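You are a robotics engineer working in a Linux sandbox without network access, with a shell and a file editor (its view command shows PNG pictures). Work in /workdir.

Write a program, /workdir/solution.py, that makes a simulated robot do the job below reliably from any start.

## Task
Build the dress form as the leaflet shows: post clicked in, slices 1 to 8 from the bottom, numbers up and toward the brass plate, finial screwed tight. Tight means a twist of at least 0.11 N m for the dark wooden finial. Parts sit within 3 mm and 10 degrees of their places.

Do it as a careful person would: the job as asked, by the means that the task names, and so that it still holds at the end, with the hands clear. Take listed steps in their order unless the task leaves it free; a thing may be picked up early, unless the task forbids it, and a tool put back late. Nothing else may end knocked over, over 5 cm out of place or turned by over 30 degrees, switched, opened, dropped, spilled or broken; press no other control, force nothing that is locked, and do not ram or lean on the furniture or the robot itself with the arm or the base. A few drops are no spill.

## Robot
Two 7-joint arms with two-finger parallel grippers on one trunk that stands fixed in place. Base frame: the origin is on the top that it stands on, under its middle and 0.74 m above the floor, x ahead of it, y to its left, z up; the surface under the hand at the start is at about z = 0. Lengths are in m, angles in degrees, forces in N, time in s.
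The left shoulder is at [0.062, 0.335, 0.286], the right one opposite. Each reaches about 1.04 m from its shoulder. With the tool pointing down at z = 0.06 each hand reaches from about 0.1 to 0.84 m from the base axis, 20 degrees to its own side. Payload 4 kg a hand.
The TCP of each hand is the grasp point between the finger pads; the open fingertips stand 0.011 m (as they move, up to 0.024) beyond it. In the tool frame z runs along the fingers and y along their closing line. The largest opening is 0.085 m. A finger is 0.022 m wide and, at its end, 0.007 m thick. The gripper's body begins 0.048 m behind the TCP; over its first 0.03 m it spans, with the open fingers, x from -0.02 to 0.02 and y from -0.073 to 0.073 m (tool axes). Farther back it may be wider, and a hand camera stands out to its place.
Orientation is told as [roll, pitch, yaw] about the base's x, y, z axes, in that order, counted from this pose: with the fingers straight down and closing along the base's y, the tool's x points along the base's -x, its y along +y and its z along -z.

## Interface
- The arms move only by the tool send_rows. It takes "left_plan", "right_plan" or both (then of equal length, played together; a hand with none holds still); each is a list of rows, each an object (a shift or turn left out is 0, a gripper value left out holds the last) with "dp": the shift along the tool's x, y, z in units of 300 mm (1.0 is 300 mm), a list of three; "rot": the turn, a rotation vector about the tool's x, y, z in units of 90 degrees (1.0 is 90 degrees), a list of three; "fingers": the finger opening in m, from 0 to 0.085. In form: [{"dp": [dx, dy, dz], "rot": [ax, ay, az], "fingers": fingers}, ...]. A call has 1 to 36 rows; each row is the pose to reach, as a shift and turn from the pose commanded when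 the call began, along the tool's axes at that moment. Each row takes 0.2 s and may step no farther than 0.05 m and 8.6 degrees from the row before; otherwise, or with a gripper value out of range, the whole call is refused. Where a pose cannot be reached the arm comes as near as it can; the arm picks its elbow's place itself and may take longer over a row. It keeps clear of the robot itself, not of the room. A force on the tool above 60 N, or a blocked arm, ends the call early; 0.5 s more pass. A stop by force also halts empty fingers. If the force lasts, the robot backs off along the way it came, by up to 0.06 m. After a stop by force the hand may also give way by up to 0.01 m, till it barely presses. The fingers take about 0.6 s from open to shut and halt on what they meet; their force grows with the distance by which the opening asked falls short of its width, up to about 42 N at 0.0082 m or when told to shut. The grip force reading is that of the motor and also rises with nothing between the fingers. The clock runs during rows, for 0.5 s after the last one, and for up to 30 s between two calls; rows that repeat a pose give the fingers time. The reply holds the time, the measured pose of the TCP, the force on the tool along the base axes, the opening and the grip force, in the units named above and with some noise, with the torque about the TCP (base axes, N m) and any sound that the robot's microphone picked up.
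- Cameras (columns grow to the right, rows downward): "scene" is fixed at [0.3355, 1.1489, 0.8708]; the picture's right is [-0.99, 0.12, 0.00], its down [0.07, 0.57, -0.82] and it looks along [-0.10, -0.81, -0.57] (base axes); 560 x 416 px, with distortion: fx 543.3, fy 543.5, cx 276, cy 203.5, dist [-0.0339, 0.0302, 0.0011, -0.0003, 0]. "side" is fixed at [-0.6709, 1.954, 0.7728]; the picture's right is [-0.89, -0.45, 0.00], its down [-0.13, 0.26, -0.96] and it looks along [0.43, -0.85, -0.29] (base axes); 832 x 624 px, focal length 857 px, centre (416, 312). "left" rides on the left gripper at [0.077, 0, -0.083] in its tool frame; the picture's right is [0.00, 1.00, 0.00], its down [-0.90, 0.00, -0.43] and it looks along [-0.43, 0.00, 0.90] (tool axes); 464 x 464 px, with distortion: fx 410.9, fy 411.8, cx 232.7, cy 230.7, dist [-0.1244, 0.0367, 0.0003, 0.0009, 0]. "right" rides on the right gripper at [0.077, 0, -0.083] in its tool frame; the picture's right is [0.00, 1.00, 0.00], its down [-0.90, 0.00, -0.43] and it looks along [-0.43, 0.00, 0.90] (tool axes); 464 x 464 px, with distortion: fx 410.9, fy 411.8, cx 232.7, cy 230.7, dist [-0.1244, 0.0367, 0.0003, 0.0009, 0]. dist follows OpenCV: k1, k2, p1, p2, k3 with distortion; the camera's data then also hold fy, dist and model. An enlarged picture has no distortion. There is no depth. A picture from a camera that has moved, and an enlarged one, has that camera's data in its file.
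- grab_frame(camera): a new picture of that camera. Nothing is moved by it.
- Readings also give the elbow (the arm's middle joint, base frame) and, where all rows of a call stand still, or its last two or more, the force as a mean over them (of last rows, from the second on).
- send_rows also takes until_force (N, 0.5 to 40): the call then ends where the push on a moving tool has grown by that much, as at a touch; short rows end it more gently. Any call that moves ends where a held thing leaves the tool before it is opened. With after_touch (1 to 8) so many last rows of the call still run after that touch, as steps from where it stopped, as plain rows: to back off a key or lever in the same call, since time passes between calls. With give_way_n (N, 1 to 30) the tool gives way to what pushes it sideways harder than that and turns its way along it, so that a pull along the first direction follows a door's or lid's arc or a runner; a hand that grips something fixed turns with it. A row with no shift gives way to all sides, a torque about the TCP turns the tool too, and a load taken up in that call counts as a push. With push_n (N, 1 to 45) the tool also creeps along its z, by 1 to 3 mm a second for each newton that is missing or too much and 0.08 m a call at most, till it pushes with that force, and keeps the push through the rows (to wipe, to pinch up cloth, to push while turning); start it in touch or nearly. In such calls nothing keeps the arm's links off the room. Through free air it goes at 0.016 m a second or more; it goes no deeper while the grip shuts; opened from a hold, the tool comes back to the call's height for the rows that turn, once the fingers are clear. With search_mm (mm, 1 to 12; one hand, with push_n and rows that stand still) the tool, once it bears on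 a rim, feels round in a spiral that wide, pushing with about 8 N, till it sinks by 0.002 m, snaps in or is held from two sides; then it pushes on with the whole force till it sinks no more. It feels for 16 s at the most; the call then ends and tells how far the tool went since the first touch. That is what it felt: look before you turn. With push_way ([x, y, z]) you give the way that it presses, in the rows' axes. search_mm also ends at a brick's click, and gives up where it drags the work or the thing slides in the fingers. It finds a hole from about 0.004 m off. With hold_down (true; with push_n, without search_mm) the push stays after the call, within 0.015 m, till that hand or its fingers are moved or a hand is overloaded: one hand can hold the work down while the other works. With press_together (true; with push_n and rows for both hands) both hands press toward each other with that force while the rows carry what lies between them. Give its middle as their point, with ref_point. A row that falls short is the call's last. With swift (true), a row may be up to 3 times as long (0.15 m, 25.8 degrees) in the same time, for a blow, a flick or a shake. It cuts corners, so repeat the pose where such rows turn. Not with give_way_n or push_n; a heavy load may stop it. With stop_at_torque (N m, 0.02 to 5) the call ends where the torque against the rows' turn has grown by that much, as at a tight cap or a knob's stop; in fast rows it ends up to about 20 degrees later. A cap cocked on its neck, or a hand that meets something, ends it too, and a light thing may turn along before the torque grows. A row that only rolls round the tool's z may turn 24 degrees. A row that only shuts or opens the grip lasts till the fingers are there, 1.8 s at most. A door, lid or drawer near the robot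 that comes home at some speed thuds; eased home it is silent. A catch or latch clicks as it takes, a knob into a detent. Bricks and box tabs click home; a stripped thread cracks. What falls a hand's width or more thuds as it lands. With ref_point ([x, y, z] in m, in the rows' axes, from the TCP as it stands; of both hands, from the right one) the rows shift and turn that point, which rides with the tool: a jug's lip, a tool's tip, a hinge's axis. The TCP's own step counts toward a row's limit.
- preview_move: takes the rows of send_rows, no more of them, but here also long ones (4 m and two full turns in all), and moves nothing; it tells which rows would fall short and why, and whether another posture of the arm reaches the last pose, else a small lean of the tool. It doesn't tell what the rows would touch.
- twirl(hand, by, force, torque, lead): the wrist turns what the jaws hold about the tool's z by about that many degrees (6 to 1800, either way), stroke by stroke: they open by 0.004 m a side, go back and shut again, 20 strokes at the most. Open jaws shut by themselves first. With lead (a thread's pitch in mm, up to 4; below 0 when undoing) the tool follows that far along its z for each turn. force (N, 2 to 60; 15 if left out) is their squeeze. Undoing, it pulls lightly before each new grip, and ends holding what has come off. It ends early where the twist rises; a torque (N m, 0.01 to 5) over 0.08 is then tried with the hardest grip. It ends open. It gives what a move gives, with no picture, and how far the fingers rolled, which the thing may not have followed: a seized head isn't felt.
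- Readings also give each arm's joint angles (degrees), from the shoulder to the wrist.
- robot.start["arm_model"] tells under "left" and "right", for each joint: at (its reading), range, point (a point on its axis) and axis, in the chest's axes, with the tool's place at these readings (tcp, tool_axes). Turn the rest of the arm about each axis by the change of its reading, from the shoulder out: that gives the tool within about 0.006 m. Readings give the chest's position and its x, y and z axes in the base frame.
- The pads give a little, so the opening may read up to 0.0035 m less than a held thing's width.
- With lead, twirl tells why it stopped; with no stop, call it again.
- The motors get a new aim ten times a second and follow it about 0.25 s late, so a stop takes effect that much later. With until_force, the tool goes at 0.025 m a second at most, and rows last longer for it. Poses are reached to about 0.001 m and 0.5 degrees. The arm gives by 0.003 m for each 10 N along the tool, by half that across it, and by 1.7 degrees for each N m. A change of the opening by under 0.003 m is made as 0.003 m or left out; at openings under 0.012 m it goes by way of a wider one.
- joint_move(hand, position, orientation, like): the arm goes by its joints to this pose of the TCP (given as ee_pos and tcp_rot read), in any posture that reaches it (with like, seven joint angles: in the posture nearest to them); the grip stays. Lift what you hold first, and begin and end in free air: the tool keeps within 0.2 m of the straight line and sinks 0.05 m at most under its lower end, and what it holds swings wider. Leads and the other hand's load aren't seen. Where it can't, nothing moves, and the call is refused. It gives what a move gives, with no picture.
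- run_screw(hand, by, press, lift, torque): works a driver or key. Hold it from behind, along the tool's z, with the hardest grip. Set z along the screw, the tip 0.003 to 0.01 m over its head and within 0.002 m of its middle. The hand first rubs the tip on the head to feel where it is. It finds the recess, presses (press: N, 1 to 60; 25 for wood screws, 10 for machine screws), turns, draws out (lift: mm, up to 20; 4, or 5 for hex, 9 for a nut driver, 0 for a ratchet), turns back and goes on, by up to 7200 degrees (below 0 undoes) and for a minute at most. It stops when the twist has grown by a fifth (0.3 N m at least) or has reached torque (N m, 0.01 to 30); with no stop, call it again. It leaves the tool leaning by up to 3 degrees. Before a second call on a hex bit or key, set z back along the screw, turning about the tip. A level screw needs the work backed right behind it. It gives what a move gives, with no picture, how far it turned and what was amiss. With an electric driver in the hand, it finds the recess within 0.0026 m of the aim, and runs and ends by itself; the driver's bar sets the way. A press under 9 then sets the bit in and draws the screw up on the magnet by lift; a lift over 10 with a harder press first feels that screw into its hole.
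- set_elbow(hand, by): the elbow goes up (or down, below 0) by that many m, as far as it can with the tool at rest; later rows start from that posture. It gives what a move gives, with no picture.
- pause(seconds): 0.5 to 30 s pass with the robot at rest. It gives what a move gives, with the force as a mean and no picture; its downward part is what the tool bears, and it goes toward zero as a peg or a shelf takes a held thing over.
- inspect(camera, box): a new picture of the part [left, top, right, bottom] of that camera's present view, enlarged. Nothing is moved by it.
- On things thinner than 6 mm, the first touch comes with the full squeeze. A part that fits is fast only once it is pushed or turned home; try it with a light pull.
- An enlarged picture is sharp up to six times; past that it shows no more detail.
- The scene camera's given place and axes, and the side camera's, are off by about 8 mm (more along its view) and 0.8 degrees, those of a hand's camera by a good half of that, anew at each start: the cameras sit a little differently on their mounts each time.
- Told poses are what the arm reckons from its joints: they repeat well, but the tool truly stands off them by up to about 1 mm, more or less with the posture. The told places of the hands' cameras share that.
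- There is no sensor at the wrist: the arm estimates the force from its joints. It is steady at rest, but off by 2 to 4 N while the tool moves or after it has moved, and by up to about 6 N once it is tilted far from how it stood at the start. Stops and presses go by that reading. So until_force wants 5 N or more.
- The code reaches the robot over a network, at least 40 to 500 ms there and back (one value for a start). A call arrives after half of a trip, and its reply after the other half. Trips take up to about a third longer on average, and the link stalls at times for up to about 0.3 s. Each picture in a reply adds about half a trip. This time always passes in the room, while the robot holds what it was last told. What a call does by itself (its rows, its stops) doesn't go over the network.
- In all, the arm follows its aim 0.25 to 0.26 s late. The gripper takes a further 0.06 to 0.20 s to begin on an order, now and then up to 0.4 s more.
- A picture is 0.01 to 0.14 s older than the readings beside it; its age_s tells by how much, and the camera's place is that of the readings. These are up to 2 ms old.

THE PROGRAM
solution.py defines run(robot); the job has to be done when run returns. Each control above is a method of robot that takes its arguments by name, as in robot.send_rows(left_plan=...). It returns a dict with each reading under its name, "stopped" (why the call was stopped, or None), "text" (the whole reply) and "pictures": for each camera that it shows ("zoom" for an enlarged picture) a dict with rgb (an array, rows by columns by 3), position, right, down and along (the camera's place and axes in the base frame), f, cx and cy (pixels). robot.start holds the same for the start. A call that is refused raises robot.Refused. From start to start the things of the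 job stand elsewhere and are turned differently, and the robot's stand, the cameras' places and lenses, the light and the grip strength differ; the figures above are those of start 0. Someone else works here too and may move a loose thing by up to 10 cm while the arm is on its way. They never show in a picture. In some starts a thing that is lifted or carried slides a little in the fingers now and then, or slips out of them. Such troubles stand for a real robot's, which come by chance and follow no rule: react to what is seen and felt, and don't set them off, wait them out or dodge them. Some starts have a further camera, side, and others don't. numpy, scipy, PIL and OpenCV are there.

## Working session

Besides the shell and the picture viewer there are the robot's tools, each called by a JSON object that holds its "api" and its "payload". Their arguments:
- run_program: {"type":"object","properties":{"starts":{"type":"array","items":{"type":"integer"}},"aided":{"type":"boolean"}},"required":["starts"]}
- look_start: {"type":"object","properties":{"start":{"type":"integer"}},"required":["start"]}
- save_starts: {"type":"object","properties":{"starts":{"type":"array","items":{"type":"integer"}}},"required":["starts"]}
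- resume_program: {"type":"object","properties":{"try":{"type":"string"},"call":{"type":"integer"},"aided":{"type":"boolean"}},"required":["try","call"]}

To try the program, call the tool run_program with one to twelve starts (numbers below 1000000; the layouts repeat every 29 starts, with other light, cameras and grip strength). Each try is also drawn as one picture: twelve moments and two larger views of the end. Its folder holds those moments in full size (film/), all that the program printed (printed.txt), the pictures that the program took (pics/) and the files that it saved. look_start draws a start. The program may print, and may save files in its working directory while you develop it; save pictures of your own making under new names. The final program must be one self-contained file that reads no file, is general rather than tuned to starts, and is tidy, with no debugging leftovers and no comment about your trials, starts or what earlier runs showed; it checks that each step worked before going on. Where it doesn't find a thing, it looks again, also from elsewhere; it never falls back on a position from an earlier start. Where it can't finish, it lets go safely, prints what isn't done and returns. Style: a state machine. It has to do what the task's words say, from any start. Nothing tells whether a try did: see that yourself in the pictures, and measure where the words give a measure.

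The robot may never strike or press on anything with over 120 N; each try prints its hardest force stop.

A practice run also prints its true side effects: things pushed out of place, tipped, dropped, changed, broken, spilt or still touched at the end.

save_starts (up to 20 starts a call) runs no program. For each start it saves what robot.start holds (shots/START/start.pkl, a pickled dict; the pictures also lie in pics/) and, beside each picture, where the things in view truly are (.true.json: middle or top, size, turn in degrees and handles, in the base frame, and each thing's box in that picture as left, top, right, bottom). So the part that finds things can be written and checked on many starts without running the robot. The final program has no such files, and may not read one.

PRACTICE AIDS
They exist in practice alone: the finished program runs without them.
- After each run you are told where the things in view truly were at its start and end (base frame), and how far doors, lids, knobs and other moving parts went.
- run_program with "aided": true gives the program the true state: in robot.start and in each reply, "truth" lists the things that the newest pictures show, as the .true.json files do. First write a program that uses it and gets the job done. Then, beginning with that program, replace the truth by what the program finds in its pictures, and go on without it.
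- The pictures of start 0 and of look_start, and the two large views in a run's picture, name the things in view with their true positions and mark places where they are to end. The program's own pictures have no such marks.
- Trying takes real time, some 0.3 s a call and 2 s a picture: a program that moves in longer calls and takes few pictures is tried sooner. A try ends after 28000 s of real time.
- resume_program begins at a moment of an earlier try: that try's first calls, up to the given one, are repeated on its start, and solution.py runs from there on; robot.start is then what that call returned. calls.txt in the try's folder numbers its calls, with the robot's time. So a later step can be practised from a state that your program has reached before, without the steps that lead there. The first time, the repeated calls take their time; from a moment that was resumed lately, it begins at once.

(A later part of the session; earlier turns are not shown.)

```bash
cd /workdir && ls && wc -l src/* && cat mk.sh && cat src/a_geometry.py src/b_kinematics.py
```

```text
__pycache__
base0.py
exp1.py
exp2.py
lab.py
mk.sh
mock.py
my
pics
runs
sheet.py
shots
solution.py
src
start0
t1.py
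t10.py
t2.py
t3.py
t4.py
t5.py
t6.py
t7.py
t8.py
t9.py
t_kin.py
v1.py
  138 src/a_geometry.py
  131 src/b_kinematics.py
  182 src/c_arm.py
  106 src/d_camera.py
   35 src/dev.py
  127 src/e_shapes.py
  127 src/f_fitting.py
  252 src/g_finding.py
   90 src/h_table.py
  123 src/i_looking.py
 1311 total
#!/bin/bash
cd /workdir; cat src/[a-z]_*.py src/dev.py $1 > solution.py; python3 -m py_compile solution.py && date
import itertools
from contextlib import suppress
from dataclasses import dataclass, field
from functools import cached_property

import cv2
import numpy as np
from scipy import ndimage
from scipy.sparse.csgraph import dijkstra
from scipy.spatial.transform import Rotation

# --------------------------------------------------------------------------------------------------------------
# Geometry. Lengths are in metres, angles in degrees, poses are 4 x 4 matrices in the base frame.
# --------------------------------------------------------------------------------------------------------------

MM = 0.001
FAR = 0.15
X, Y, Z = np.eye(3)
TOOL_DOWN = np.diag([-1.0, 1.0, -1.0])


class Trouble(Exception):
    """A step did not work out."""


class NoWay(Trouble):
    """The arm has no clear way to where it should go; it has not moved."""


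def unit(v):
    return v / np.maximum(np.linalg.norm(v, axis=-1, keepdims=True), 1e-12)


def turn(axis, degrees):
    """Rotation matrices about an axis, for one angle or an array of them."""
    angle = np.radians(degrees)[..., None, None]
    cross = np.cross(np.eye(3), axis)
    return np.eye(3) + np.sin(angle) * cross + (1 - np.cos(angle)) * (cross @ cross)


def pose(axes=np.eye(3), place=(0, 0, 0)):
    result = np.eye(4)
    result[:3, :3], result[:3, 3] = axes, place
    return result


def shifted(frame, by):
    return pose(place=by) @ frame


def inverse(frame):
    return pose(frame[:3, :3].T, -frame[:3, :3].T @ frame[:3, 3])


def apply(frame, points):
    return np.asarray(points, float) @ frame[:3, :3].T + frame[:3, 3]


def rotation_vector(axes):
    return Rotation.from_matrix(axes).as_rotvec(degrees=True)


def from_rotation_vector(vector):
    return Rotation.from_rotvec(vector, degrees=True).as_matrix()


def angle_between(a, b):
    return float(np.degrees(np.arccos(np.clip(unit(a) @ unit(b), -1, 1))))


def heading(vector):
    return float(np.degrees(np.arctan2(vector[1], vector[0])))


def direction(degrees):
    return turn(Z, degrees) @ X


def meeting_point(eyes, rays, near):
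    """The point nearest to all the rays; where they leave it open, the one near the given point."""
    across = [np.eye(3) - np.outer(ray, ray) for ray in rays] + [0.02 * np.eye(3)]
    return np.linalg.solve(sum(across), sum(a @ eye for a, eye in zip(across, [*eyes, near])))


def axes_along(z, x_hint=X):
    """Axes with the given z, and x as near to the hint as it can be."""
    z = unit(np.asarray(z, float))
    if abs(z @ unit(x_hint)) > 0.999:
        x_hint = np.roll(x_hint, 1)
    y = unit(np.cross(z, x_hint))
    return np.column_stack([np.cross(y, z), y, z])


def hand_axes(azimuth, lean):
    """Tool axes with the wrist leaning toward the azimuth; a positive lean brings the camera over the fingers."""
    return turn(Z, azimuth) @ turn(Y, lean) @ TOOL_DOWN


def between(start, end, share):
    """The pose at that share of the straight way between two poses."""
    swing = rotation_vector(start[:3, :3].T @ end[:3, :3])
    place = start[:3, 3] + share * (end[:3, 3] - start[:3, 3])
    return pose(start[:3, :3] @ from_rotation_vector(share * swing), place)


@dataclass
class Solid:
    """A box about the origin of its frame; rounding its upright edges makes it a cylinder or an oval."""
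    frame: np.ndarray
    half: tuple
    rounding: float = 0.0


def distances(points, solids):
    """The distance of each point from the nearest of the solids, negative inside; at most FAR."""
    flat = points.reshape(-1, 3)
    nearest = np.full(len(flat), FAR)
    for solid in solids:
        out = np.abs(flat @ solid.frame[:3, :3] - solid.frame[:3, 3] @ solid.frame[:3, :3]) - solid.half
        close = np.flatnonzero((out[:, 0] < nearest) & (out[:, 1] < nearest) & (out[:, 2] < nearest))
        a, b, up = out[close, 0] + solid.rounding, out[close, 1] + solid.rounding, out[close, 2]
        side = np.hypot(np.maximum(a, 0), np.maximum(b, 0)) + np.minimum(np.maximum(a, b), 0) - solid.rounding
        gap = np.hypot(np.maximum(side, 0), np.maximum(up, 0)) + np.minimum(np.maximum(side, up), 0)
        nearest[close] = np.minimum(nearest[close], gap)
    return nearest.reshape(points.shape[:-1])


def rod(start, end, radius):
    start, end = np.asarray(start, float), np.asarray(end, float)
    length = np.linalg.norm(end - start)
    return Solid(pose(axes_along(end - start), (start + end) / 2), (radius, radius, length / 2), radius)


def barrier(point, normal):
    """Everything behind a plane."""
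    normal = np.asarray(normal, float)
    return Solid(pose(axes_along(normal), np.asarray(point) - 2 * normal), (4, 4, 2))


# --------------------------------------------------------------------------------------------------------------
# The robot's shape and kinematics
# --------------------------------------------------------------------------------------------------------------

WIDEST = 0.085
CAMERA_PLACE = np.array([0.077, 0.0, -0.083])
CAMERA_LEAN = 25.6
MAST = [rod((0.05, 0, 0), (-0.11, 0, 0.85), 0.03), Solid(pose(place=(0.04, 0, 0.03)), (0.09, 0.06, 0.045))]
SWIVELS = np.arange(-80.0, 81.0, 16.0)
JOINT_MARGIN = 7.0
LINK_MARGIN = 0.015


def tip_reach(opening):
    """How far the fingertips stand beyond the TCP."""
    return 0.024 - 0.057 + np.sqrt(0.057 ** 2 - (0.005 + 0.369 * opening) ** 2)


def hand_balls(opening):
    """Balls (x, y, z, radius; tool frame) that fill the gripper, its cameras and the wrist."""
    tip, half = tip_reach(opening), opening / 2
    crank = np.radians(39 - 46 * opening / WIDEST)
    outer_link = np.linspace((half + 0.024, tip - 0.052), (0.0306 + 0.03 * np.cos(crank), 0.0317 * np.sin(crank) - 0.0835), 4)
    inner_link = np.linspace((half + 0.009, tip - 0.046), (0.0132, -0.0775), 4)[:3]
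    quarter = [(0.0102, half + y, tip - 0.0008, 0.0008) for y in (0.0008, 0.0067)]
    quarter += [(x, half + 0.0038, tip - back, 0.0038) for x in (0.0025, 0.0075) for back in (0.0038, 0.010)]
    quarter += [(0.005, half + 0.007, tip - back, 0.007) for back in (0.016, 0.027, 0.038)]
    quarter += [(0.006, y, z, 0.009) for y, z in outer_link] + [(0.012, y, z, 0.009) for y, z in inner_link]
    side = quarter + [(-x, y, z, radius) for x, y, z, radius in quarter]
    side += [(0, 0.036, -0.083, 0.019), (0, 0.018, -0.072, 0.021), (0.060, 0.029, -0.157, 0.023),
             (-0.045, 0.008, -0.095, 0.011), (-0.045, 0.008, -0.114, 0.011),
             (0.088, 0.006, -0.095, 0.010), (0.091, 0.006, -0.108, 0.010)]
    middle = [(0, 0, -0.066, 0.019), (0, 0, -0.095, 0.024), (0.076, 0, -0.103, 0.015), (0.060, 0, -0.157, 0.023)]
    middle += [(0, 0, z, 0.040) for z in (-0.135, -0.165, -0.195, -0.225)]
    return np.array(side + [(x, -y, z, radius) for x, y, z, radius in side] + middle)


def ball_gaps(frames, balls, solids):
    """The least gap between the solids and the balls, for each of the frames that carry the balls."""
    centres = np.einsum('nij,kj->nki', frames[:, :3, :3], balls[:, :3]) + frames[:, None, :3, 3]
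    return (distances(centres, solids) - balls[:, 3]).min(axis=1)


def euler_zyz(axes, flip):
    first = np.arctan2(flip * axes[..., 1, 2], flip * axes[..., 0, 2])
    second = flip * np.arccos(np.clip(axes[..., 2, 2], -1, 1))
    third = np.arctan2(flip * axes[..., 2, 1], -flip * axes[..., 2, 0])
    return np.degrees(np.stack([first, second, third], axis=-1))


class Kinematics:
    """Forward and inverse kinematics of one arm, for whole arrays of postures at once."""

    def __init__(self, model, chest):
        self.limits = np.array(model['range'], float)
        self.axes = unit(np.array(model['axis']) @ chest[:3, :3].T)
        self.points = apply(chest, model['point'])
        self.tool = chest @ pose(np.array(model['tool_axes']).T, model['tcp'])
        tool, points, axes = self.forward(-np.array(model['at'])[None])
        self.tool, self.points, self.axes = tool[0], points[0], axes[0]
        self.signs = np.sign([axis[1 if i % 2 else 2] for i, axis in enumerate(self.axes)])
        self.shoulder = np.append(self.points[0, :2], self.points[1, 2])
        self.upper, self.fore = self.points[3, 2] - self.points[1, 2], self.points[5, 2] - self.points[3, 2]
        self.hand = self.tool[2, 3] - self.points[5, 2]
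        self.column = rod(self.shoulder * (1, 1, 0), self.shoulder + 0.04 * Z, 0.05)

    def forward(self, joints):
        """Tool poses, and the points and axes of the joints."""
        axes, place = np.tile(np.eye(3), (len(joints), 1, 1)), np.zeros((len(joints), 3))
        joint_points, joint_axes = [], []
        for axis, point, angle in zip(self.axes, self.points, joints.T):
            joint_points.append(axes @ point + place)
            joint_axes.append(axes @ axis)
            axes = axes @ turn(axis, angle)
            place = joint_points[-1] - axes @ point
        tool = np.tile(np.eye(4), (len(joints), 1, 1))
        tool[:, :3, :3], tool[:, :3, 3] = axes @ self.tool[:3, :3], axes @ self.tool[:3, 3] + place
        return tool, np.stack(joint_points, axis=1), np.stack(joint_axes, axis=1)

    def postures(self, frames):
        """Joint angles [frame, way, joint] for each way to hold elbow, shoulder and wrist; NaN where there are none."""
        ways = np.array(list(itertools.product(SWIVELS, (1, -1), (1, -1))))
        goals = np.repeat(frames, len(ways), axis=0)
        swivel, shoulder_flip, wrist_flip = np.tile(ways, (len(frames), 1)).T
        wrist = goals[:, :3, 3] - self.hand * goals[:, :3, 2]
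        for _ in range(3):
            joints = self._solve(wrist, goals[:, :3, :3], np.radians(swivel), shoulder_flip, wrist_flip)
            miss = goals[:, :3, 3] - self.forward(joints)[0][:, :3, 3]
            wrist = wrist + miss
        joints[(np.linalg.norm(miss, axis=1) > 0.006) | (self.slack(joints) < JOINT_MARGIN)] = np.nan
        return joints.reshape(len(frames), len(ways), 7)

    def _solve(self, wrist, tool_axes, swivel, shoulder_flip, wrist_flip):
        line = unit(wrist - self.shoulder)
        span = np.clip(np.linalg.norm(wrist - self.shoulder, axis=1), 0.15, self.upper + self.fore - 0.004)[:, None]
        sideways = unit(np.cross(Z, line))
        outward = np.cos(swivel)[:, None] * np.cross(line, sideways) + np.sin(swivel)[:, None] * sideways
        along = (span ** 2 + self.upper ** 2 - self.fore ** 2) / (2 * span)
        elbow = along * line + np.sqrt(self.upper ** 2 - along ** 2) * outward
        upper, fore = unit(elbow), unit(span * line - elbow)
        hinge = self.signs[3] * unit(np.cross(upper, fore))
        bend = self.signs[3] * np.degrees(np.arccos(np.clip((upper * fore).sum(axis=1), -1, 1)))
        upper_axes = np.stack([np.cross(hinge, upper), hinge, upper], axis=2)
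        wrist_axes = (upper_axes @ turn(Y, bend)).transpose(0, 2, 1) @ tool_axes @ self.tool[:3, :3].T
        return self.signs * np.column_stack([euler_zyz(upper_axes, shoulder_flip), bend,
                                             euler_zyz(wrist_axes, wrist_flip)])

    def slack(self, joints):
        return np.minimum(joints - self.limits[:, 0], self.limits[:, 1] - joints).min(axis=-1)

    def gaps(self, joints, solids):
        """Tool poses, and the least gap between the arm's links and the solids or the robot itself."""
        tool, points, _ = self.forward(joints)
        shoulder, elbow, wrist = points[:, 1, None], points[:, 3, None], points[:, 5, None]
        share = np.linspace(0, 1, 8)[:, None]
        upper, fore = shoulder + share[3:] * (elbow - shoulder), elbow + share * (wrist - elbow)
        hand = wrist + share * (tool[:, None, :3, 3] - wrist)
        links = distances(np.concatenate([upper, fore, hand[:, :3]], axis=1), solids + MAST) - 0.052
        column = distances(np.concatenate([fore[:, 5:], hand], axis=1), [self.column]) - 0.06
        folded = np.linalg.norm(upper[:, :, None] - hand[:, None, 2:], axis=3) - 0.12
        return tool, np.minimum.reduce([links.min(axis=1), column.min(axis=1), folded.min(axis=(1, 2))])

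    def solids(self, joints):
        """The arm as an obstacle for the other one."""
        tool, points, _ = (value[0] for value in self.forward(joints[None]))
        shoulder, elbow, wrist = points[1], points[3], points[5]
        hand = Solid(tool @ pose(place=(0.022, 0, -0.078)), (0.082, 0.076, 0.102), 0.04)
        return [self.column, hand] + [rod(a - 0.04 * unit(b - a), b + 0.04 * unit(b - a), 0.055) for a, b in
                                      ((shoulder, elbow), (elbow, wrist), (wrist, apply(tool, (0, 0, -0.18))))]
```

```bash
cd /workdir && cat src/c_arm.py src/d_camera.py
```

```text
# --------------------------------------------------------------------------------------------------------------
# Moving an arm and taking its pictures
# --------------------------------------------------------------------------------------------------------------

ROUTE_MARGIN = 0.03


class Link:
    """The robot's controls, and the newest readings."""

    def __init__(self, robot):
        self.robot, self.readings = robot, robot.start

    def call(self, control, **arguments):
        try:
            reply = getattr(self.robot, control)(**arguments)
        except self.robot.Refused as refusal:
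            raise Trouble(f'{control} was refused: {refusal}') from None
        if 'left_ee_pos' in reply:
            self.readings = reply
        return reply


class Arm:
    def __init__(self, link, name):
        start = link.readings
        self.link, self.name, self.side = link, name, 1 if name == 'left' else -1
        self.kinematics = Kinematics(start['arm_model'][name],
                                     pose(np.array(start['chest axes']).T, start['chest position']))
        self.camera = Camera(self)
        self.aim = self.tool
        self.load = np.zeros((0, 4))
        self.parked = self.calibrated = False

    def reading(self, what):
        return np.array(self.link.readings[f'{self.name}_{what}'])

    @property
    def tool(self):
        swing = Rotation.from_euler('xyz', self.reading('tcp_rot'), degrees=True).as_matrix()
        return pose(swing @ TOOL_DOWN, self.reading('ee_pos'))

    @property
    def joints(self):
        return self.reading('joint angles')

    @property
    def opening(self):
        return float(self.reading('width'))

    @property
    def balls(self):
        return np.vstack([hand_balls(self.opening), self.load])

    def glide(self, *goals, step=0.03, opening=None, rest=0, **options):
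        """Go through the poses along straight lines. Returns the reply."""
        frames, last = [], self.aim
        for goal in goals:
            swing = np.linalg.norm(rotation_vector(last[:3, :3].T @ goal[:3, :3]))
            count = int(np.ceil(max(np.linalg.norm(goal[:3, 3] - last[:3, 3]) / step, swing / 8, 1)))
            frames += [between(last, goal, (i + 1) / count) for i in range(count)]
            last = goal
        frames += [last] * rest
        self.parked = False
        for first in range(0, len(frames), 36):
            chunk, rows = frames[first:first + 36], []
            for frame in chunk:
                change = inverse(self.aim) @ frame
                rows.append({'dp': (change[:3, 3] / 0.3).tolist(), 'rot': (rotation_vector(change[:3, :3]) / 90).tolist()})
                if opening is not None:
                    rows[-1]['fingers'] = float(np.clip(opening, 0, WIDEST))
            reply = self.link.call('send_rows', **{f'{self.name}_plan': rows}, **options)
            fell_short = 'out of reach' in reply['text']
            self.aim = self.tool if reply['stopped'] or fell_short or 'push_n' in options else chunk[-1]
            if fell_short:
                raise Trouble(f'the {self.name} hand fell short of its goal')
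            if reply['stopped']:
                break
        return reply

    def grip(self, opening):
        return self.glide(self.aim, opening=opening)

    def gaps(self, joints, solids, balls):
        tool, links = self.kinematics.gaps(joints, solids)
        return np.minimum(links, ball_gaps(tool, balls, solids + MAST + [self.kinematics.column]))

    def rate_postures(self, paths, solids):
        """For each straight-line path [path, frame]: the cost of each posture that can follow it, and its joints."""
        joints = self.kinematics.postures(paths.reshape(-1, 4, 4)).reshape(*paths.shape[:2], -1, 7)
        jumps = np.abs(np.diff(joints, axis=1)).max(axis=(1, 3), initial=0)
        usable = np.isfinite(joints).all(axis=(1, 3)) & (jumps < 70)
        cost = np.full(usable.shape, np.inf)
        chosen = joints.transpose(0, 2, 1, 3)[usable]
        if len(chosen):
            gap = self.kinematics.gaps(chosen.reshape(-1, 7), solids)[1].reshape(chosen.shape[:2]).min(axis=1)
            slack = self.kinematics.slack(chosen).min(axis=1)
            straight = np.abs(chosen[..., [3, 5]]).min(axis=(1, 2))
            swivel = np.repeat(SWIVELS, 4)[np.nonzero(usable)[1]]
            rating = (0.5 * np.abs(swivel) + 4 * np.maximum(22 - slack, 0) + 1500 * np.maximum(0.06 - gap, 0)
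                      + 3 * np.maximum(30 - straight, 0) + np.maximum(np.abs(chosen[:, 0, [0, 2]]) - 90, 0).sum(axis=1))
            cost[usable] = np.where(gap > LINK_MARGIN, rating, np.inf)
        return cost, joints[:, 0]

    def effort(self, joints, start=None):
        change = np.abs(np.nan_to_num(joints) - (self.joints if start is None else start))
        return 0.35 * change.max(axis=-1) + 0.05 * change.sum(axis=-1)

    def travel(self, paths, solids):
        """Go round the solids to the beginning of whichever of the paths suits the arm best. Returns its index."""
        paths = np.array(paths)
        cost, joints = self.rate_postures(paths, solids)
        cost += self.effort(joints)
        cost[ball_gaps(paths[:, 0], self.balls, solids) < 0.004] = np.inf
        for flat in np.argsort(cost, axis=None)[:6]:
            index, way = np.unravel_index(flat, cost.shape)
            route = self.route(joints[index, way], solids) if np.isfinite(cost[index, way]) else None
            if route is not None:
                self.follow(route, paths[index, 0])
                return int(index)
        raise NoWay(f'no clear way for the {self.name} arm')

    def route(self, goal, solids):
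        """The shortest chain of postures to the goal whose legs are clear, from a random roadmap."""
        start, balls, limits = self.joints, self.balls, self.kinematics.limits
        ends = np.array([start, goal])
        end_gaps = self.gaps(ends, solids, balls)

        def roomy(steps):
            needed = end_gaps - 0.004 + 0.001 * np.abs(steps[:, None] - ends).max(axis=2)
            return (self.gaps(steps, solids, balls) >= np.minimum(needed.min(axis=1), ROUTE_MARGIN)).all()

        def clear(a, b):
            steps = np.linspace(a, b, int(np.abs(b - a).max() / 2) + 2)
            return roomy(steps[::6]) and roomy(steps)

        if clear(start, goal):
            return [start, goal]
        random = np.random.default_rng(len(solids))
        nodes = start + random.uniform(-0.1, 1.1, (500, 1)) * (goal - start)
        nodes += random.normal(size=nodes.shape) * random.uniform(6, 35, (500, 1))
        nodes = np.clip(nodes, limits[:, 0] + JOINT_MARGIN, limits[:, 1] - JOINT_MARGIN)
        nodes = np.vstack([start, goal, nodes[self.gaps(nodes, solids, balls) > ROUTE_MARGIN + 0.02][:120]])
        length = 8 + np.linalg.norm(nodes[:, None] - nodes, axis=2) ** 1.15
        known = set()
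        for _ in range(250):
            cost, before = dijkstra(length, indices=0, return_predecessors=True)
            if not np.isfinite(cost[1]):
                break
            chain = [1]
            while chain[0] != 0:
                chain.insert(0, before[chain[0]])
            for leg in zip(chain, chain[1:]):
                if leg not in known and not clear(*nodes[list(leg)]):
                    length[leg] = length[leg[::-1]] = np.inf
                    break
                known.add(leg)
            else:
                return list(nodes[chain])
        return None

    def follow(self, route, goal):
        """Go along the route by the joints, in hops that stay close to straight lines."""
        hops, legs = [], list(zip(route, route[1:]))
        while legs:
            a, b = legs.pop(0)
            track = self.kinematics.forward(np.linspace(a, b, 9))[0][:, :3, 3]
            bulge = np.linalg.norm(track - np.linspace(track[0], track[-1], 9), axis=1).max()
            if bulge > 0.1 or track[:, 2].min() < track[[0, -1], 2].min() - 0.025:
                legs[:0] = [(a, (a + b) / 2), ((a + b) / 2, b)]
            else:
                hops.append(b)
        self.parked = False
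        for frame, joints in zip([*self.kinematics.forward(np.array(hops))[0][:-1], goal], hops):
            angles = Rotation.from_matrix(frame[:3, :3] @ TOOL_DOWN).as_euler('xyz', degrees=True)
            reply = self.link.call('joint_move', hand=self.name, position=frame[:3, 3].tolist(),
                                   orientation=angles.tolist(), like=joints.tolist())
            self.aim = self.tool if reply['stopped'] else frame
            if reply['stopped']:
                raise Trouble(f'the {self.name} arm was stopped: {reply["stopped"]}')



# --------------------------------------------------------------------------------------------------------------
# Cameras and pictures
# --------------------------------------------------------------------------------------------------------------

def told_frame(data):
    axes = np.column_stack([data['right'], data['down'], data['along']])
    return pose(Rotation.from_matrix(axes).as_matrix(), data['position'])


class Camera:
    """A hand's camera. Its correction is the calibrated pose on the mount, in the frame that the robot tells."""

    def __init__(self, arm):
        self.arm, self.lens = arm, arm.link.readings['pictures'][arm.name]
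        self.told_mount = inverse(arm.tool) @ told_frame(self.lens)
        self.correction = np.eye(4)
        self.white = np.ones(3)

    @property
    def mount(self):
        return self.told_mount @ self.correction

    def viewpoint(self, point, distance, axes):
        """The tool pose with these axes from which the camera has the point in the middle of its picture."""
        return pose(axes, point - axes @ apply(self.mount, (0, 0, distance)))

    def shoot(self, point=None, radius=None):
        """A picture without distortion: of the whole view, or enlarged about a point."""
        size = self.lens['rgb'].shape[0]
        box = np.array([0, 0, size, size])
        if point is not None:
            local = apply(inverse(self.arm.tool @ self.mount), point)
            slope = local[:2] / max(local[2], 0.01)
            middle = self.lens['f'] * slope * (1 + self.lens['dist'][0] * min(slope @ slope, 0.6))
            half = np.clip(self.lens['f'] * radius / max(local[2], 0.01), 36, size / 2)
            middle = np.clip(middle + (self.lens['cx'], self.lens['cy']), half, size - half)
            box = np.concatenate([middle - half, middle + half])
        reply = self.arm.link.call('inspect', camera=self.arm.name, box=[int(round(edge)) for edge in box])
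        return Picture(reply['pictures']['zoom'], self, self.arm.opening)

    def balance(self, picture):
        """Take the colour of the table, which fills most of a picture from high up, for white."""
        levels = np.log(picture.rgb[picture.open_view > 0] + 2)
        self.white = np.exp(np.median(levels - levels[:, 1:2], axis=0) + np.median(levels[:, 1]))


class Picture:
    def __init__(self, data, camera, opening):
        self.camera, self.told = camera, told_frame(data)
        self.tool = self.told @ inverse(camera.told_mount)
        self.focal, self.centre = data['f'], np.array([data['cx'], data['cy']])
        self.rgb = cv2.GaussianBlur(np.asarray(data['rgb'], np.float32), (0, 0), 0.9)
        self.jitter = np.eye(4)
        self.open_view = np.zeros(self.rgb.shape[:2], np.uint8)
        self.open_view[3:-3, 3:-3] = 1
        balls = hand_balls(opening)
        centres, depths = self.project(apply(self.tool, balls[:, :3]))
        for centre, depth, radius in zip(centres, depths, balls[:, 3]):
            if depth > 2 * radius:
                cv2.circle(self.open_view, np.int32(centre), int(self.focal * (radius + 2 * MM) / depth), 0, -1)

    @property
    def frame(self):
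        return self.told @ self.camera.correction @ self.jitter

    def project(self, points):
        """Pixels and depths of points."""
        local = apply(inverse(self.frame), points)
        return self.centre + self.focal * local[..., :2] / np.maximum(local[..., 2:], 0.005), local[..., 2]

    def rays(self, pixels):
        slope = (np.asarray(pixels, float) - self.centre) / self.focal
        return unit(np.concatenate([slope, np.ones_like(slope[..., :1])], axis=-1) @ self.frame[:3, :3].T)

    def on_level(self, pixels, height):
        """Where the rays through the pixels come down to that height."""
        rays, eye = self.rays(pixels), self.frame[:3, 3]
        return eye + rays * ((eye[2] - height) / np.maximum(-rays[..., 2], 0.05))[..., None]

    def level(self, height):
        """For each pixel, the point that it shows at that height."""
        return self.on_level(np.stack(np.meshgrid(*map(np.arange, self.open_view.shape[::-1])), axis=2), height)

    def shows(self, points):
        return sample(self.open_view, self.project(points)[0]) > 0

    @cached_property
    def colours(self):
        """Masks by colour: wood or brass, each of these alone, the boards' green and the foot's black."""
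        red, green, blue = np.moveaxis(np.log((self.rgb + 2) / self.camera.white), 2, 0)
        rosy, yellow = red - green, green - blue
        warm = (rosy > 0.085) | ((yellow > 0.18) & (rosy > -0.06))
        brass, dark = warm & (yellow > 0.25 + 1.5 * np.maximum(rosy, 0.1)), warm & (yellow < rosy - 0.04)
        masks = {'warm': warm, 'brass': brass, 'dark': dark, 'pale': warm & ~brass & ~dark, 'green': rosy < -0.13,
                 'black': (green < -0.6) & ~warm & (rosy > -0.13)}
        return {name: mask & (self.open_view > 0) for name, mask in masks.items()}


def sample(image, pixels):
    """An image's values at pixels given in an array of any shape."""
    flat = np.clip(pixels, -9999, 9999).astype(np.float32).reshape(-1, 2)
    rows = np.resize(flat, (len(flat) // 512 + 1, 512, 2))
    values = cv2.remap(image, rows, None, cv2.INTER_LINEAR)
    return values.reshape(-1, *image.shape[2:])[:len(flat)].reshape(*pixels.shape[:-1], *image.shape[2:])
```

```bash
cd /workdir && cat src/e_shapes.py src/f_fitting.py
```

```text
# --------------------------------------------------------------------------------------------------------------
# The shapes of the parts. A part's frame has its origin in the middle of its underside, z up along the post and
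# x along the slot; the brass plate and the numbers lie toward -y. The rings of a shape are given in millimetres.
# --------------------------------------------------------------------------------------------------------------

AROUND = np.radians(np.arange(0, 360, 9))
CIRCLE = np.column_stack([np.cos(AROUND), np.sin(AROUND)])
SQUARE = CIRCLE / np.abs(CIRCLE).max(axis=1, keepdims=True)


def oval(z, length, width=None, forward=0.0, outline=CIRCLE):
    points = outline * (length / 2, (length if width is None else width) / 2) - (0, forward)
    return np.column_stack([points, np.full(len(points), z)]) * MM


def oblong(z, length, width, forward=0.0):
    return oval(z, length, width, forward, SQUARE)


def block_about(rings):
    points = np.vstack(rings)
    low, high = points.min(axis=0), points.max(axis=0)
    middle, half = (low + high) / 2, (high - low) / 2
    cornered = (np.abs(points - middle) > 0.95 * half).all(axis=1).any()
    return Solid(pose(place=middle), half, 0.0 if cornered else half[:2].min())


class Shape:
    """Surfaces, each drawn through a list of rings that runs up its outside, and the edges that they may show."""

    def __init__(self, *surfaces):
        self.rings = np.array(surfaces[0])
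        quads, edges = [], []
        for rings in map(np.array, surfaces):
            rings = np.concatenate([rings, rings[:1]])
            ahead = np.roll(rings, -1, axis=1)
            corners = np.stack([rings[:-1], ahead[:-1], ahead[1:], rings[1:]], axis=2)
            normals = unit(np.cross(corners[:, :, 2] - corners[:, :, 0], corners[:, :, 3] - corners[:, :, 1]))
            quads.append(np.concatenate([corners, normals[:, :, None]], axis=2).reshape(-1, 5, 3))
            edges += [np.stack([rings[:-1], ahead[:-1], normals, np.roll(normals, 1, axis=0)], axis=2),
                      np.stack([rings[:-1], rings[1:], normals, np.roll(normals, 1, axis=1)], axis=2)]
        quads = np.concatenate(quads)
        self.quads, self.normals = quads[:, :4], quads[:, 4]
        start, end, left, right = np.concatenate([e.reshape(-1, 4, 3) for e in edges]).transpose(1, 0, 2)
        length, bend = np.linalg.norm(end - start, axis=1), (left * right).sum(axis=1)
        real = (bend < 0.9999) & (length > 0) & left.any(axis=1) & right.any(axis=1)
        counts = np.ceil(length / (4 * MM)).astype(int) * real
        index = np.repeat(np.arange(len(counts)), counts)
        share = np.concatenate([(np.arange(count) + 0.5) / count for count in counts])[:, None]
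        self.points, self.tangents = start[index] + share * (end - start)[index], unit(end - start)[index]
        self.sides, self.sharp = np.stack([left[index], right[index]]), bend[index] < 0.8
        self.spans = length[index] / counts[index]
        low, high = self.rings.min(axis=(0, 1)), self.rings.max(axis=(0, 1))
        self.middle, self.half, self.height = (low + high) / 2, (high - low) / 2, high[2]
        self.blocks = [block_about(pair) for pair in zip(self.rings, self.rings[1:]) if pair[1][0, 2] > pair[0][0, 2]]

    def edges(self, eye):
        """The indices of the edge points that face an eye given in the part's frame, and which are on an outline."""
        facing = (self.sides * (eye - self.points)).sum(axis=2) > 0
        outline = facing[0] != facing[1]
        index = np.flatnonzero(outline | (facing[0] & self.sharp))
        return index, outline[index]

    def hides(self, eye, points):
        """Which of the points the shape hides from the eye, all in the part's frame."""
        front = ((eye - self.quads[:, 0]) * self.normals).sum(axis=1) > 1e-6
        corners, normals, sights = self.quads[front] - eye, self.normals[front], points - eye
        walls = np.cross(corners, np.roll(corners, -1, axis=1))
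        within = (sights @ walls.reshape(-1, 3).T).reshape(len(points), len(corners), 4).max(axis=2) <= 0
        behind = sights @ normals.T < (corners[:, 0] * normals).sum(axis=1) - 0.15 * MM
        return (within & behind).any(axis=1)


def tube(height, outer, bore):
    return Shape([oval(0, bore), oval(0, outer), oval(height, outer), oval(height, bore)])


SLOT, BAR = (15.2, 9.0), (13.6, 7.7)
BODY_CUTS = [(80, 52, -1), (90.2, 58, -1), (80.2, 52.8, -1), (62, 43, 0), (66.3, 46.4, 1.6), (78.3, 56.2, 4),
             (82.3, 54.4, 3.1), (92.2, 44.3, 0), (44, 35, 0)]
SHAPES = {
    'foot': Shape([oval(0, 0), oval(0, 116), oval(7.3, 116), oval(7.3, 104.6), oval(12, 99.5), oval(12, 50.8),
                   oval(28, 38.5), oblong(28, 14.8, 8.8), oblong(8, 14.8, 8.8), oval(8, 0)],
                  [oblong(13, 0, 0, 37.2), oblong(13.1, 34, 13.8, 37.2), oblong(13.1, 0, 0, 37.2)]),
    'post': Shape([oval(0, 0), oblong(0, *BAR), oblong(20, *BAR), oval(20, 29.8), oval(23.8, 29.8), oblong(23.8, *BAR),
                   oblong(215.6, *BAR), oval(222, 5.8), oval(239, 5.8), oval(239, 0)]),
    'sleeve': tube(36.2, 30.1, 17.6),
    **{f'slice {number}': Shape([oblong(0, *SLOT), oval(0, *below), oval(18, *above), oblong(18, *SLOT)])
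       for number, (below, above) in enumerate(zip(BODY_CUTS, BODY_CUTS[1:]), 1)},
    'neck': tube(18.1, 28.2, 17.6),
    'disc': tube(8, 32.1, 7.2),
    'finial': Shape([oval(0, 6.6), oval(0, 18), oval(12, 18), oval(16.4, 28), oval(28.4, 27.4), oval(34.2, 8),
                     oval(34.2, 0), oval(14, 0), oval(14, 6.6)]),
    'holder': Shape([oval(0, 0), oblong(0, 52, 48), oblong(23, 52, 48), oblong(23, 15.5, 9.5), oblong(3, 15.5, 9.5),
                     oval(3, 0)]),
}
COLLAR = Shape([oval(20, 20), oval(20, 29.8), oval(23.8, 29.8), oval(23.8, 20)])
POST_TIP = Shape([oblong(215.6, *BAR), oval(222, 5.8), oval(239, 5.8), oval(239, 0)])
COLOURS = {name: {'sleeve': 'dark', 'finial': 'dark', 'disc': 'brass'}.get(name, 'pale')
           for name in SHAPES if name not in ('foot', 'post')}
ROUND = ('sleeve', 'neck', 'disc', 'finial')
REVERSIBLE = ('sleeve', 'neck', 'disc')
PLATE = np.array([0, -37.2, 13.1]) * MM
TENON_IN_HOLDER = 3 * MM

# The leaflet's order, with the height of each part's underside over that of the foot.
SEATS = {'post': 8 * MM, 'sleeve': 32 * MM, **{f'slice {n + 1}': (68 + 18 * n) * MM for n in range(8)},
         'neck': 212 * MM, 'disc': 230 * MM, 'finial': 238 * MM}
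POST_TOP = SEATS['post'] + SHAPES['post'].height

DIGITS = np.array([[[cell == '#' for cell in digit] for digit in line.split()] for line in """
    ....##..  ..####..  ..####..  ...####.  .######.  ..####..  .######.  ..####..
    ..####..  .######.  .######.  ..#####.  .######.  .######.  .######.  .######.
    ..####..  .######.  .######.  ..#####.  .###....  .###.##.  ....###.  .##..##.
    ...###..  .##..##.  .##..##.  ..#####.  .##.....  .##..##.  ....###.  .##..##.
    ...###..  .##..##.  ....###.  ..#####.  .######.  .##.....  ....##..  .######.
    ...###..  ....###.  ...####.  .##.###.  .######.  .#####..  ...###..  ..####..
    ...###..  ....##..  ...####.  .##.###.  .##..##.  .######.  ...###..  .######.
    ...###..  ...###..  ....###.  .##.###.  .....##.  .##..##.  ...##...  .##..##.
    ...###..  ..###...  .##..##.  .##.###.  .##..##.  .##..##.  ..###...  .##..##.
    ...###..  ..##....  .##..##.  #######.  .##..##.  .##..##.  ..###...  .##..##.
    ...###..  .####...  .######.  .######.  .######.  .######.  ..##....  .######.
    ...###..  .######.  .######.  ....###.  .######.  .######.  ..##....  .######.
    ...###..  .######.  ..####..  ....###.  ..####..  ..####..  ..##....  ..####..
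""".strip().splitlines()], float).transpose(1, 0, 2)


# --------------------------------------------------------------------------------------------------------------
# Fitting shapes to the edges in pictures
# --------------------------------------------------------------------------------------------------------------

EDGE_NOISE = 0.35 * MM
NARROWING = (4, 3, 2, 1.4, 1, 0.7, 0.5, 0.4)

# How far a fit may shift a thing along the three axes, and turn it about them.
FREE = (0.03, 0.03, 0.03, 30, 30, 30)
LEVEL = (0.03, 0.03, 1e-5, 0.01, 0.01, 30)
FIXED = (1e-6,) * 6
JITTER = (0.0005, 0.0005, 0.001, 0.04, 0.04, 0.04)
MOUNT = (0.006, 0.006, 0.008, 0.6, 0.6, 0.6)


@dataclass(eq=False)
class Body:
    """A shape at a pose, with the share of its edges that the last fit found in the pictures."""
    shape: Shape
    pose: np.ndarray
    match: float = 0.0

    @property
    def middle(self):
        return apply(self.pose, self.shape.middle)

    @property
    def tilt(self):
        return angle_between(self.pose[:3, 2], Z)

    @property
    def solids(self):
        return [Solid(self.pose @ block.frame, block.half, block.rounding) for block in self.shape.blocks]


def visible_edges(picture, body, covers=()):
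    """The indices of the body's edge points that the picture should show, and how much each counts."""
    eye, shape = picture.frame[:3, 3], body.shape
    index, outline = shape.edges(apply(inverse(body.pose), eye))
    points = apply(body.pose, shape.points[index])
    seen = picture.shows(points)
    for cover in (body, *covers):
        back = inverse(cover.pose)
        seen[seen] = ~cover.shape.hides(apply(back, eye), apply(back, points[seen]))
    index, outline = index[seen], outline[seen]
    across = np.linalg.norm(np.cross(unit(points[seen] - eye), shape.tangents[index] @ body.pose[:3, :3].T), axis=1)
    return index, across * shape.spans[index] / MM * np.where(outline, 1, 0.6)


def find_edges(picture, body, index, reach):
    """For each edge point: its normal in the picture, the offset (pixels) of the likeliest edge, and how clear that is."""
    points = body.shape.points[index]
    pixels, depths = picture.project(apply(body.pose, points))
    run = unit(picture.project(apply(body.pose, points + MM * body.shape.tangents[index]))[0] - pixels)
    normals = run[:, ::-1] * (1, -1)
    width = max(reach * picture.focal / depths.mean(), 1.5)
    stride = max(width / 10, 1)
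    offsets = stride * np.arange(-int(2 * width / stride) - 3, int(2 * width / stride) + 4)
    lines = pixels[:, None] + offsets[:, None] * normals[:, None]
    profile = sum(sample(picture.rgb, lines + side * run[:, None]) for side in (-2, 0, 2)) / 3
    step, mean = profile[:, 2:] - profile[:, :-2], (profile[:, 2:] + profile[:, :-2]) / 2 + 12
    shade = (step * unit(mean)).sum(axis=2, keepdims=True)
    slope = np.hypot(shade[..., 0], 3 * np.linalg.norm(step - shade * unit(mean), axis=2))
    contrast = (slope / np.linalg.norm(mean, axis=2))[:, 1:-1]
    before, here, after = slope[:, :-2], slope[:, 1:-1], slope[:, 2:]
    peak = (here >= before) & (here > after) & (sample(picture.open_view, lines[:, 2:-2]) > 0)
    spots = offsets[2:-2] + stride * peak * (after - before) / np.maximum(4 * here - 2 * before - 2 * after, 1e-6)
    merit = peak * contrast ** 2 / (contrast ** 2 + 0.06 ** 2) * np.exp(-0.5 * (spots / width) ** 2)
    rows, best = np.arange(len(pixels)), merit.argmax(axis=1)
    return normals, spots[rows, best], merit[rows, best]


def nudged(frame, change):
    return frame @ pose(from_rotation_vector(change[3:]), change[:3])


def levers(points, pulls):
    """How edge points move along their pulls, per metre of shift and per degree of turn about the origin."""
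    return np.hstack([pulls, np.radians(np.cross(points, pulls))])


def fit(body, pictures, play=FREE, reaches=NARROWING, covers=(), calibrate=None):
    """Move the body till its edges lie on those in the pictures; the reaches (mm) narrow the search step by step.
    Each of several pictures may sit a little off its told place; a camera to calibrate may move on its mount."""
    jitter = JITTER if len(pictures) > 1 else FIXED
    stiffness = 1 / np.concatenate([play, MOUNT if calibrate else FIXED, *[jitter] * len(pictures)]) ** 2
    frames = [np.eye(4), calibrate.correction if calibrate else np.eye(4), *(p.jitter for p in pictures)]
    total = np.array([np.append(frame[:3, 3], rotation_vector(frame[:3, :3])) for frame in frames])
    for reach in np.array(reaches) * MM:
        rows, misses, merits, found, expected = [], [], [], 0.0, 8.0
        for number, picture in enumerate(pictures, 2):
            index, weights = visible_edges(picture, body, covers)
            if len(index) < 4:
                continue
            normals, offsets, merit = find_edges(picture, body, index, reach)
            points = apply(body.pose, body.shape.points[index])
            local = apply(inverse(picture.frame), points)
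            pulls = np.column_stack([normals, -(normals * local[:, :2]).sum(axis=1) / local[:, 2]])
            row = np.zeros((len(index), *total.shape))
            row[:, 0] = levers(points - body.middle, pulls @ picture.frame[:3, :3].T)
            row[:, number] = -levers(local, pulls)
            row[:, 1] = row[:, number] * (picture.camera is calibrate)
            rows.append(row.reshape(len(index), -1))
            misses.append(offsets * local[:, 2] / picture.focal)
            merits.append(merit * weights * min(1, 120 / weights.sum()))
            found, expected = found + merit @ weights, expected + weights.sum()
        body.match = found / expected
        if not rows:
            break
        rows, misses, merits = np.vstack(rows), np.concatenate(misses), np.concatenate(merits)
        change = np.zeros(total.size)
        for _ in range(4):
            trust = merits / (1 + ((misses - rows @ change) / (0.5 * reach)) ** 2) / max(EDGE_NOISE, reach) ** 2
            change = np.linalg.solve((rows.T * trust) @ rows + np.diag(stiffness),
                                     rows.T @ (trust * misses) - stiffness * total.ravel())
        change = change.reshape(total.shape)
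        total += change
        body.pose = nudged(pose(place=body.middle), change[0]) @ shifted(body.pose, -body.middle)
        if calibrate:
            calibrate.correction = nudged(calibrate.correction, change[1])
        for picture, step in zip(pictures, change[2:]):
            picture.jitter = nudged(picture.jitter, step)
    for picture in pictures:
        picture.jitter = np.eye(4)
    return body
```

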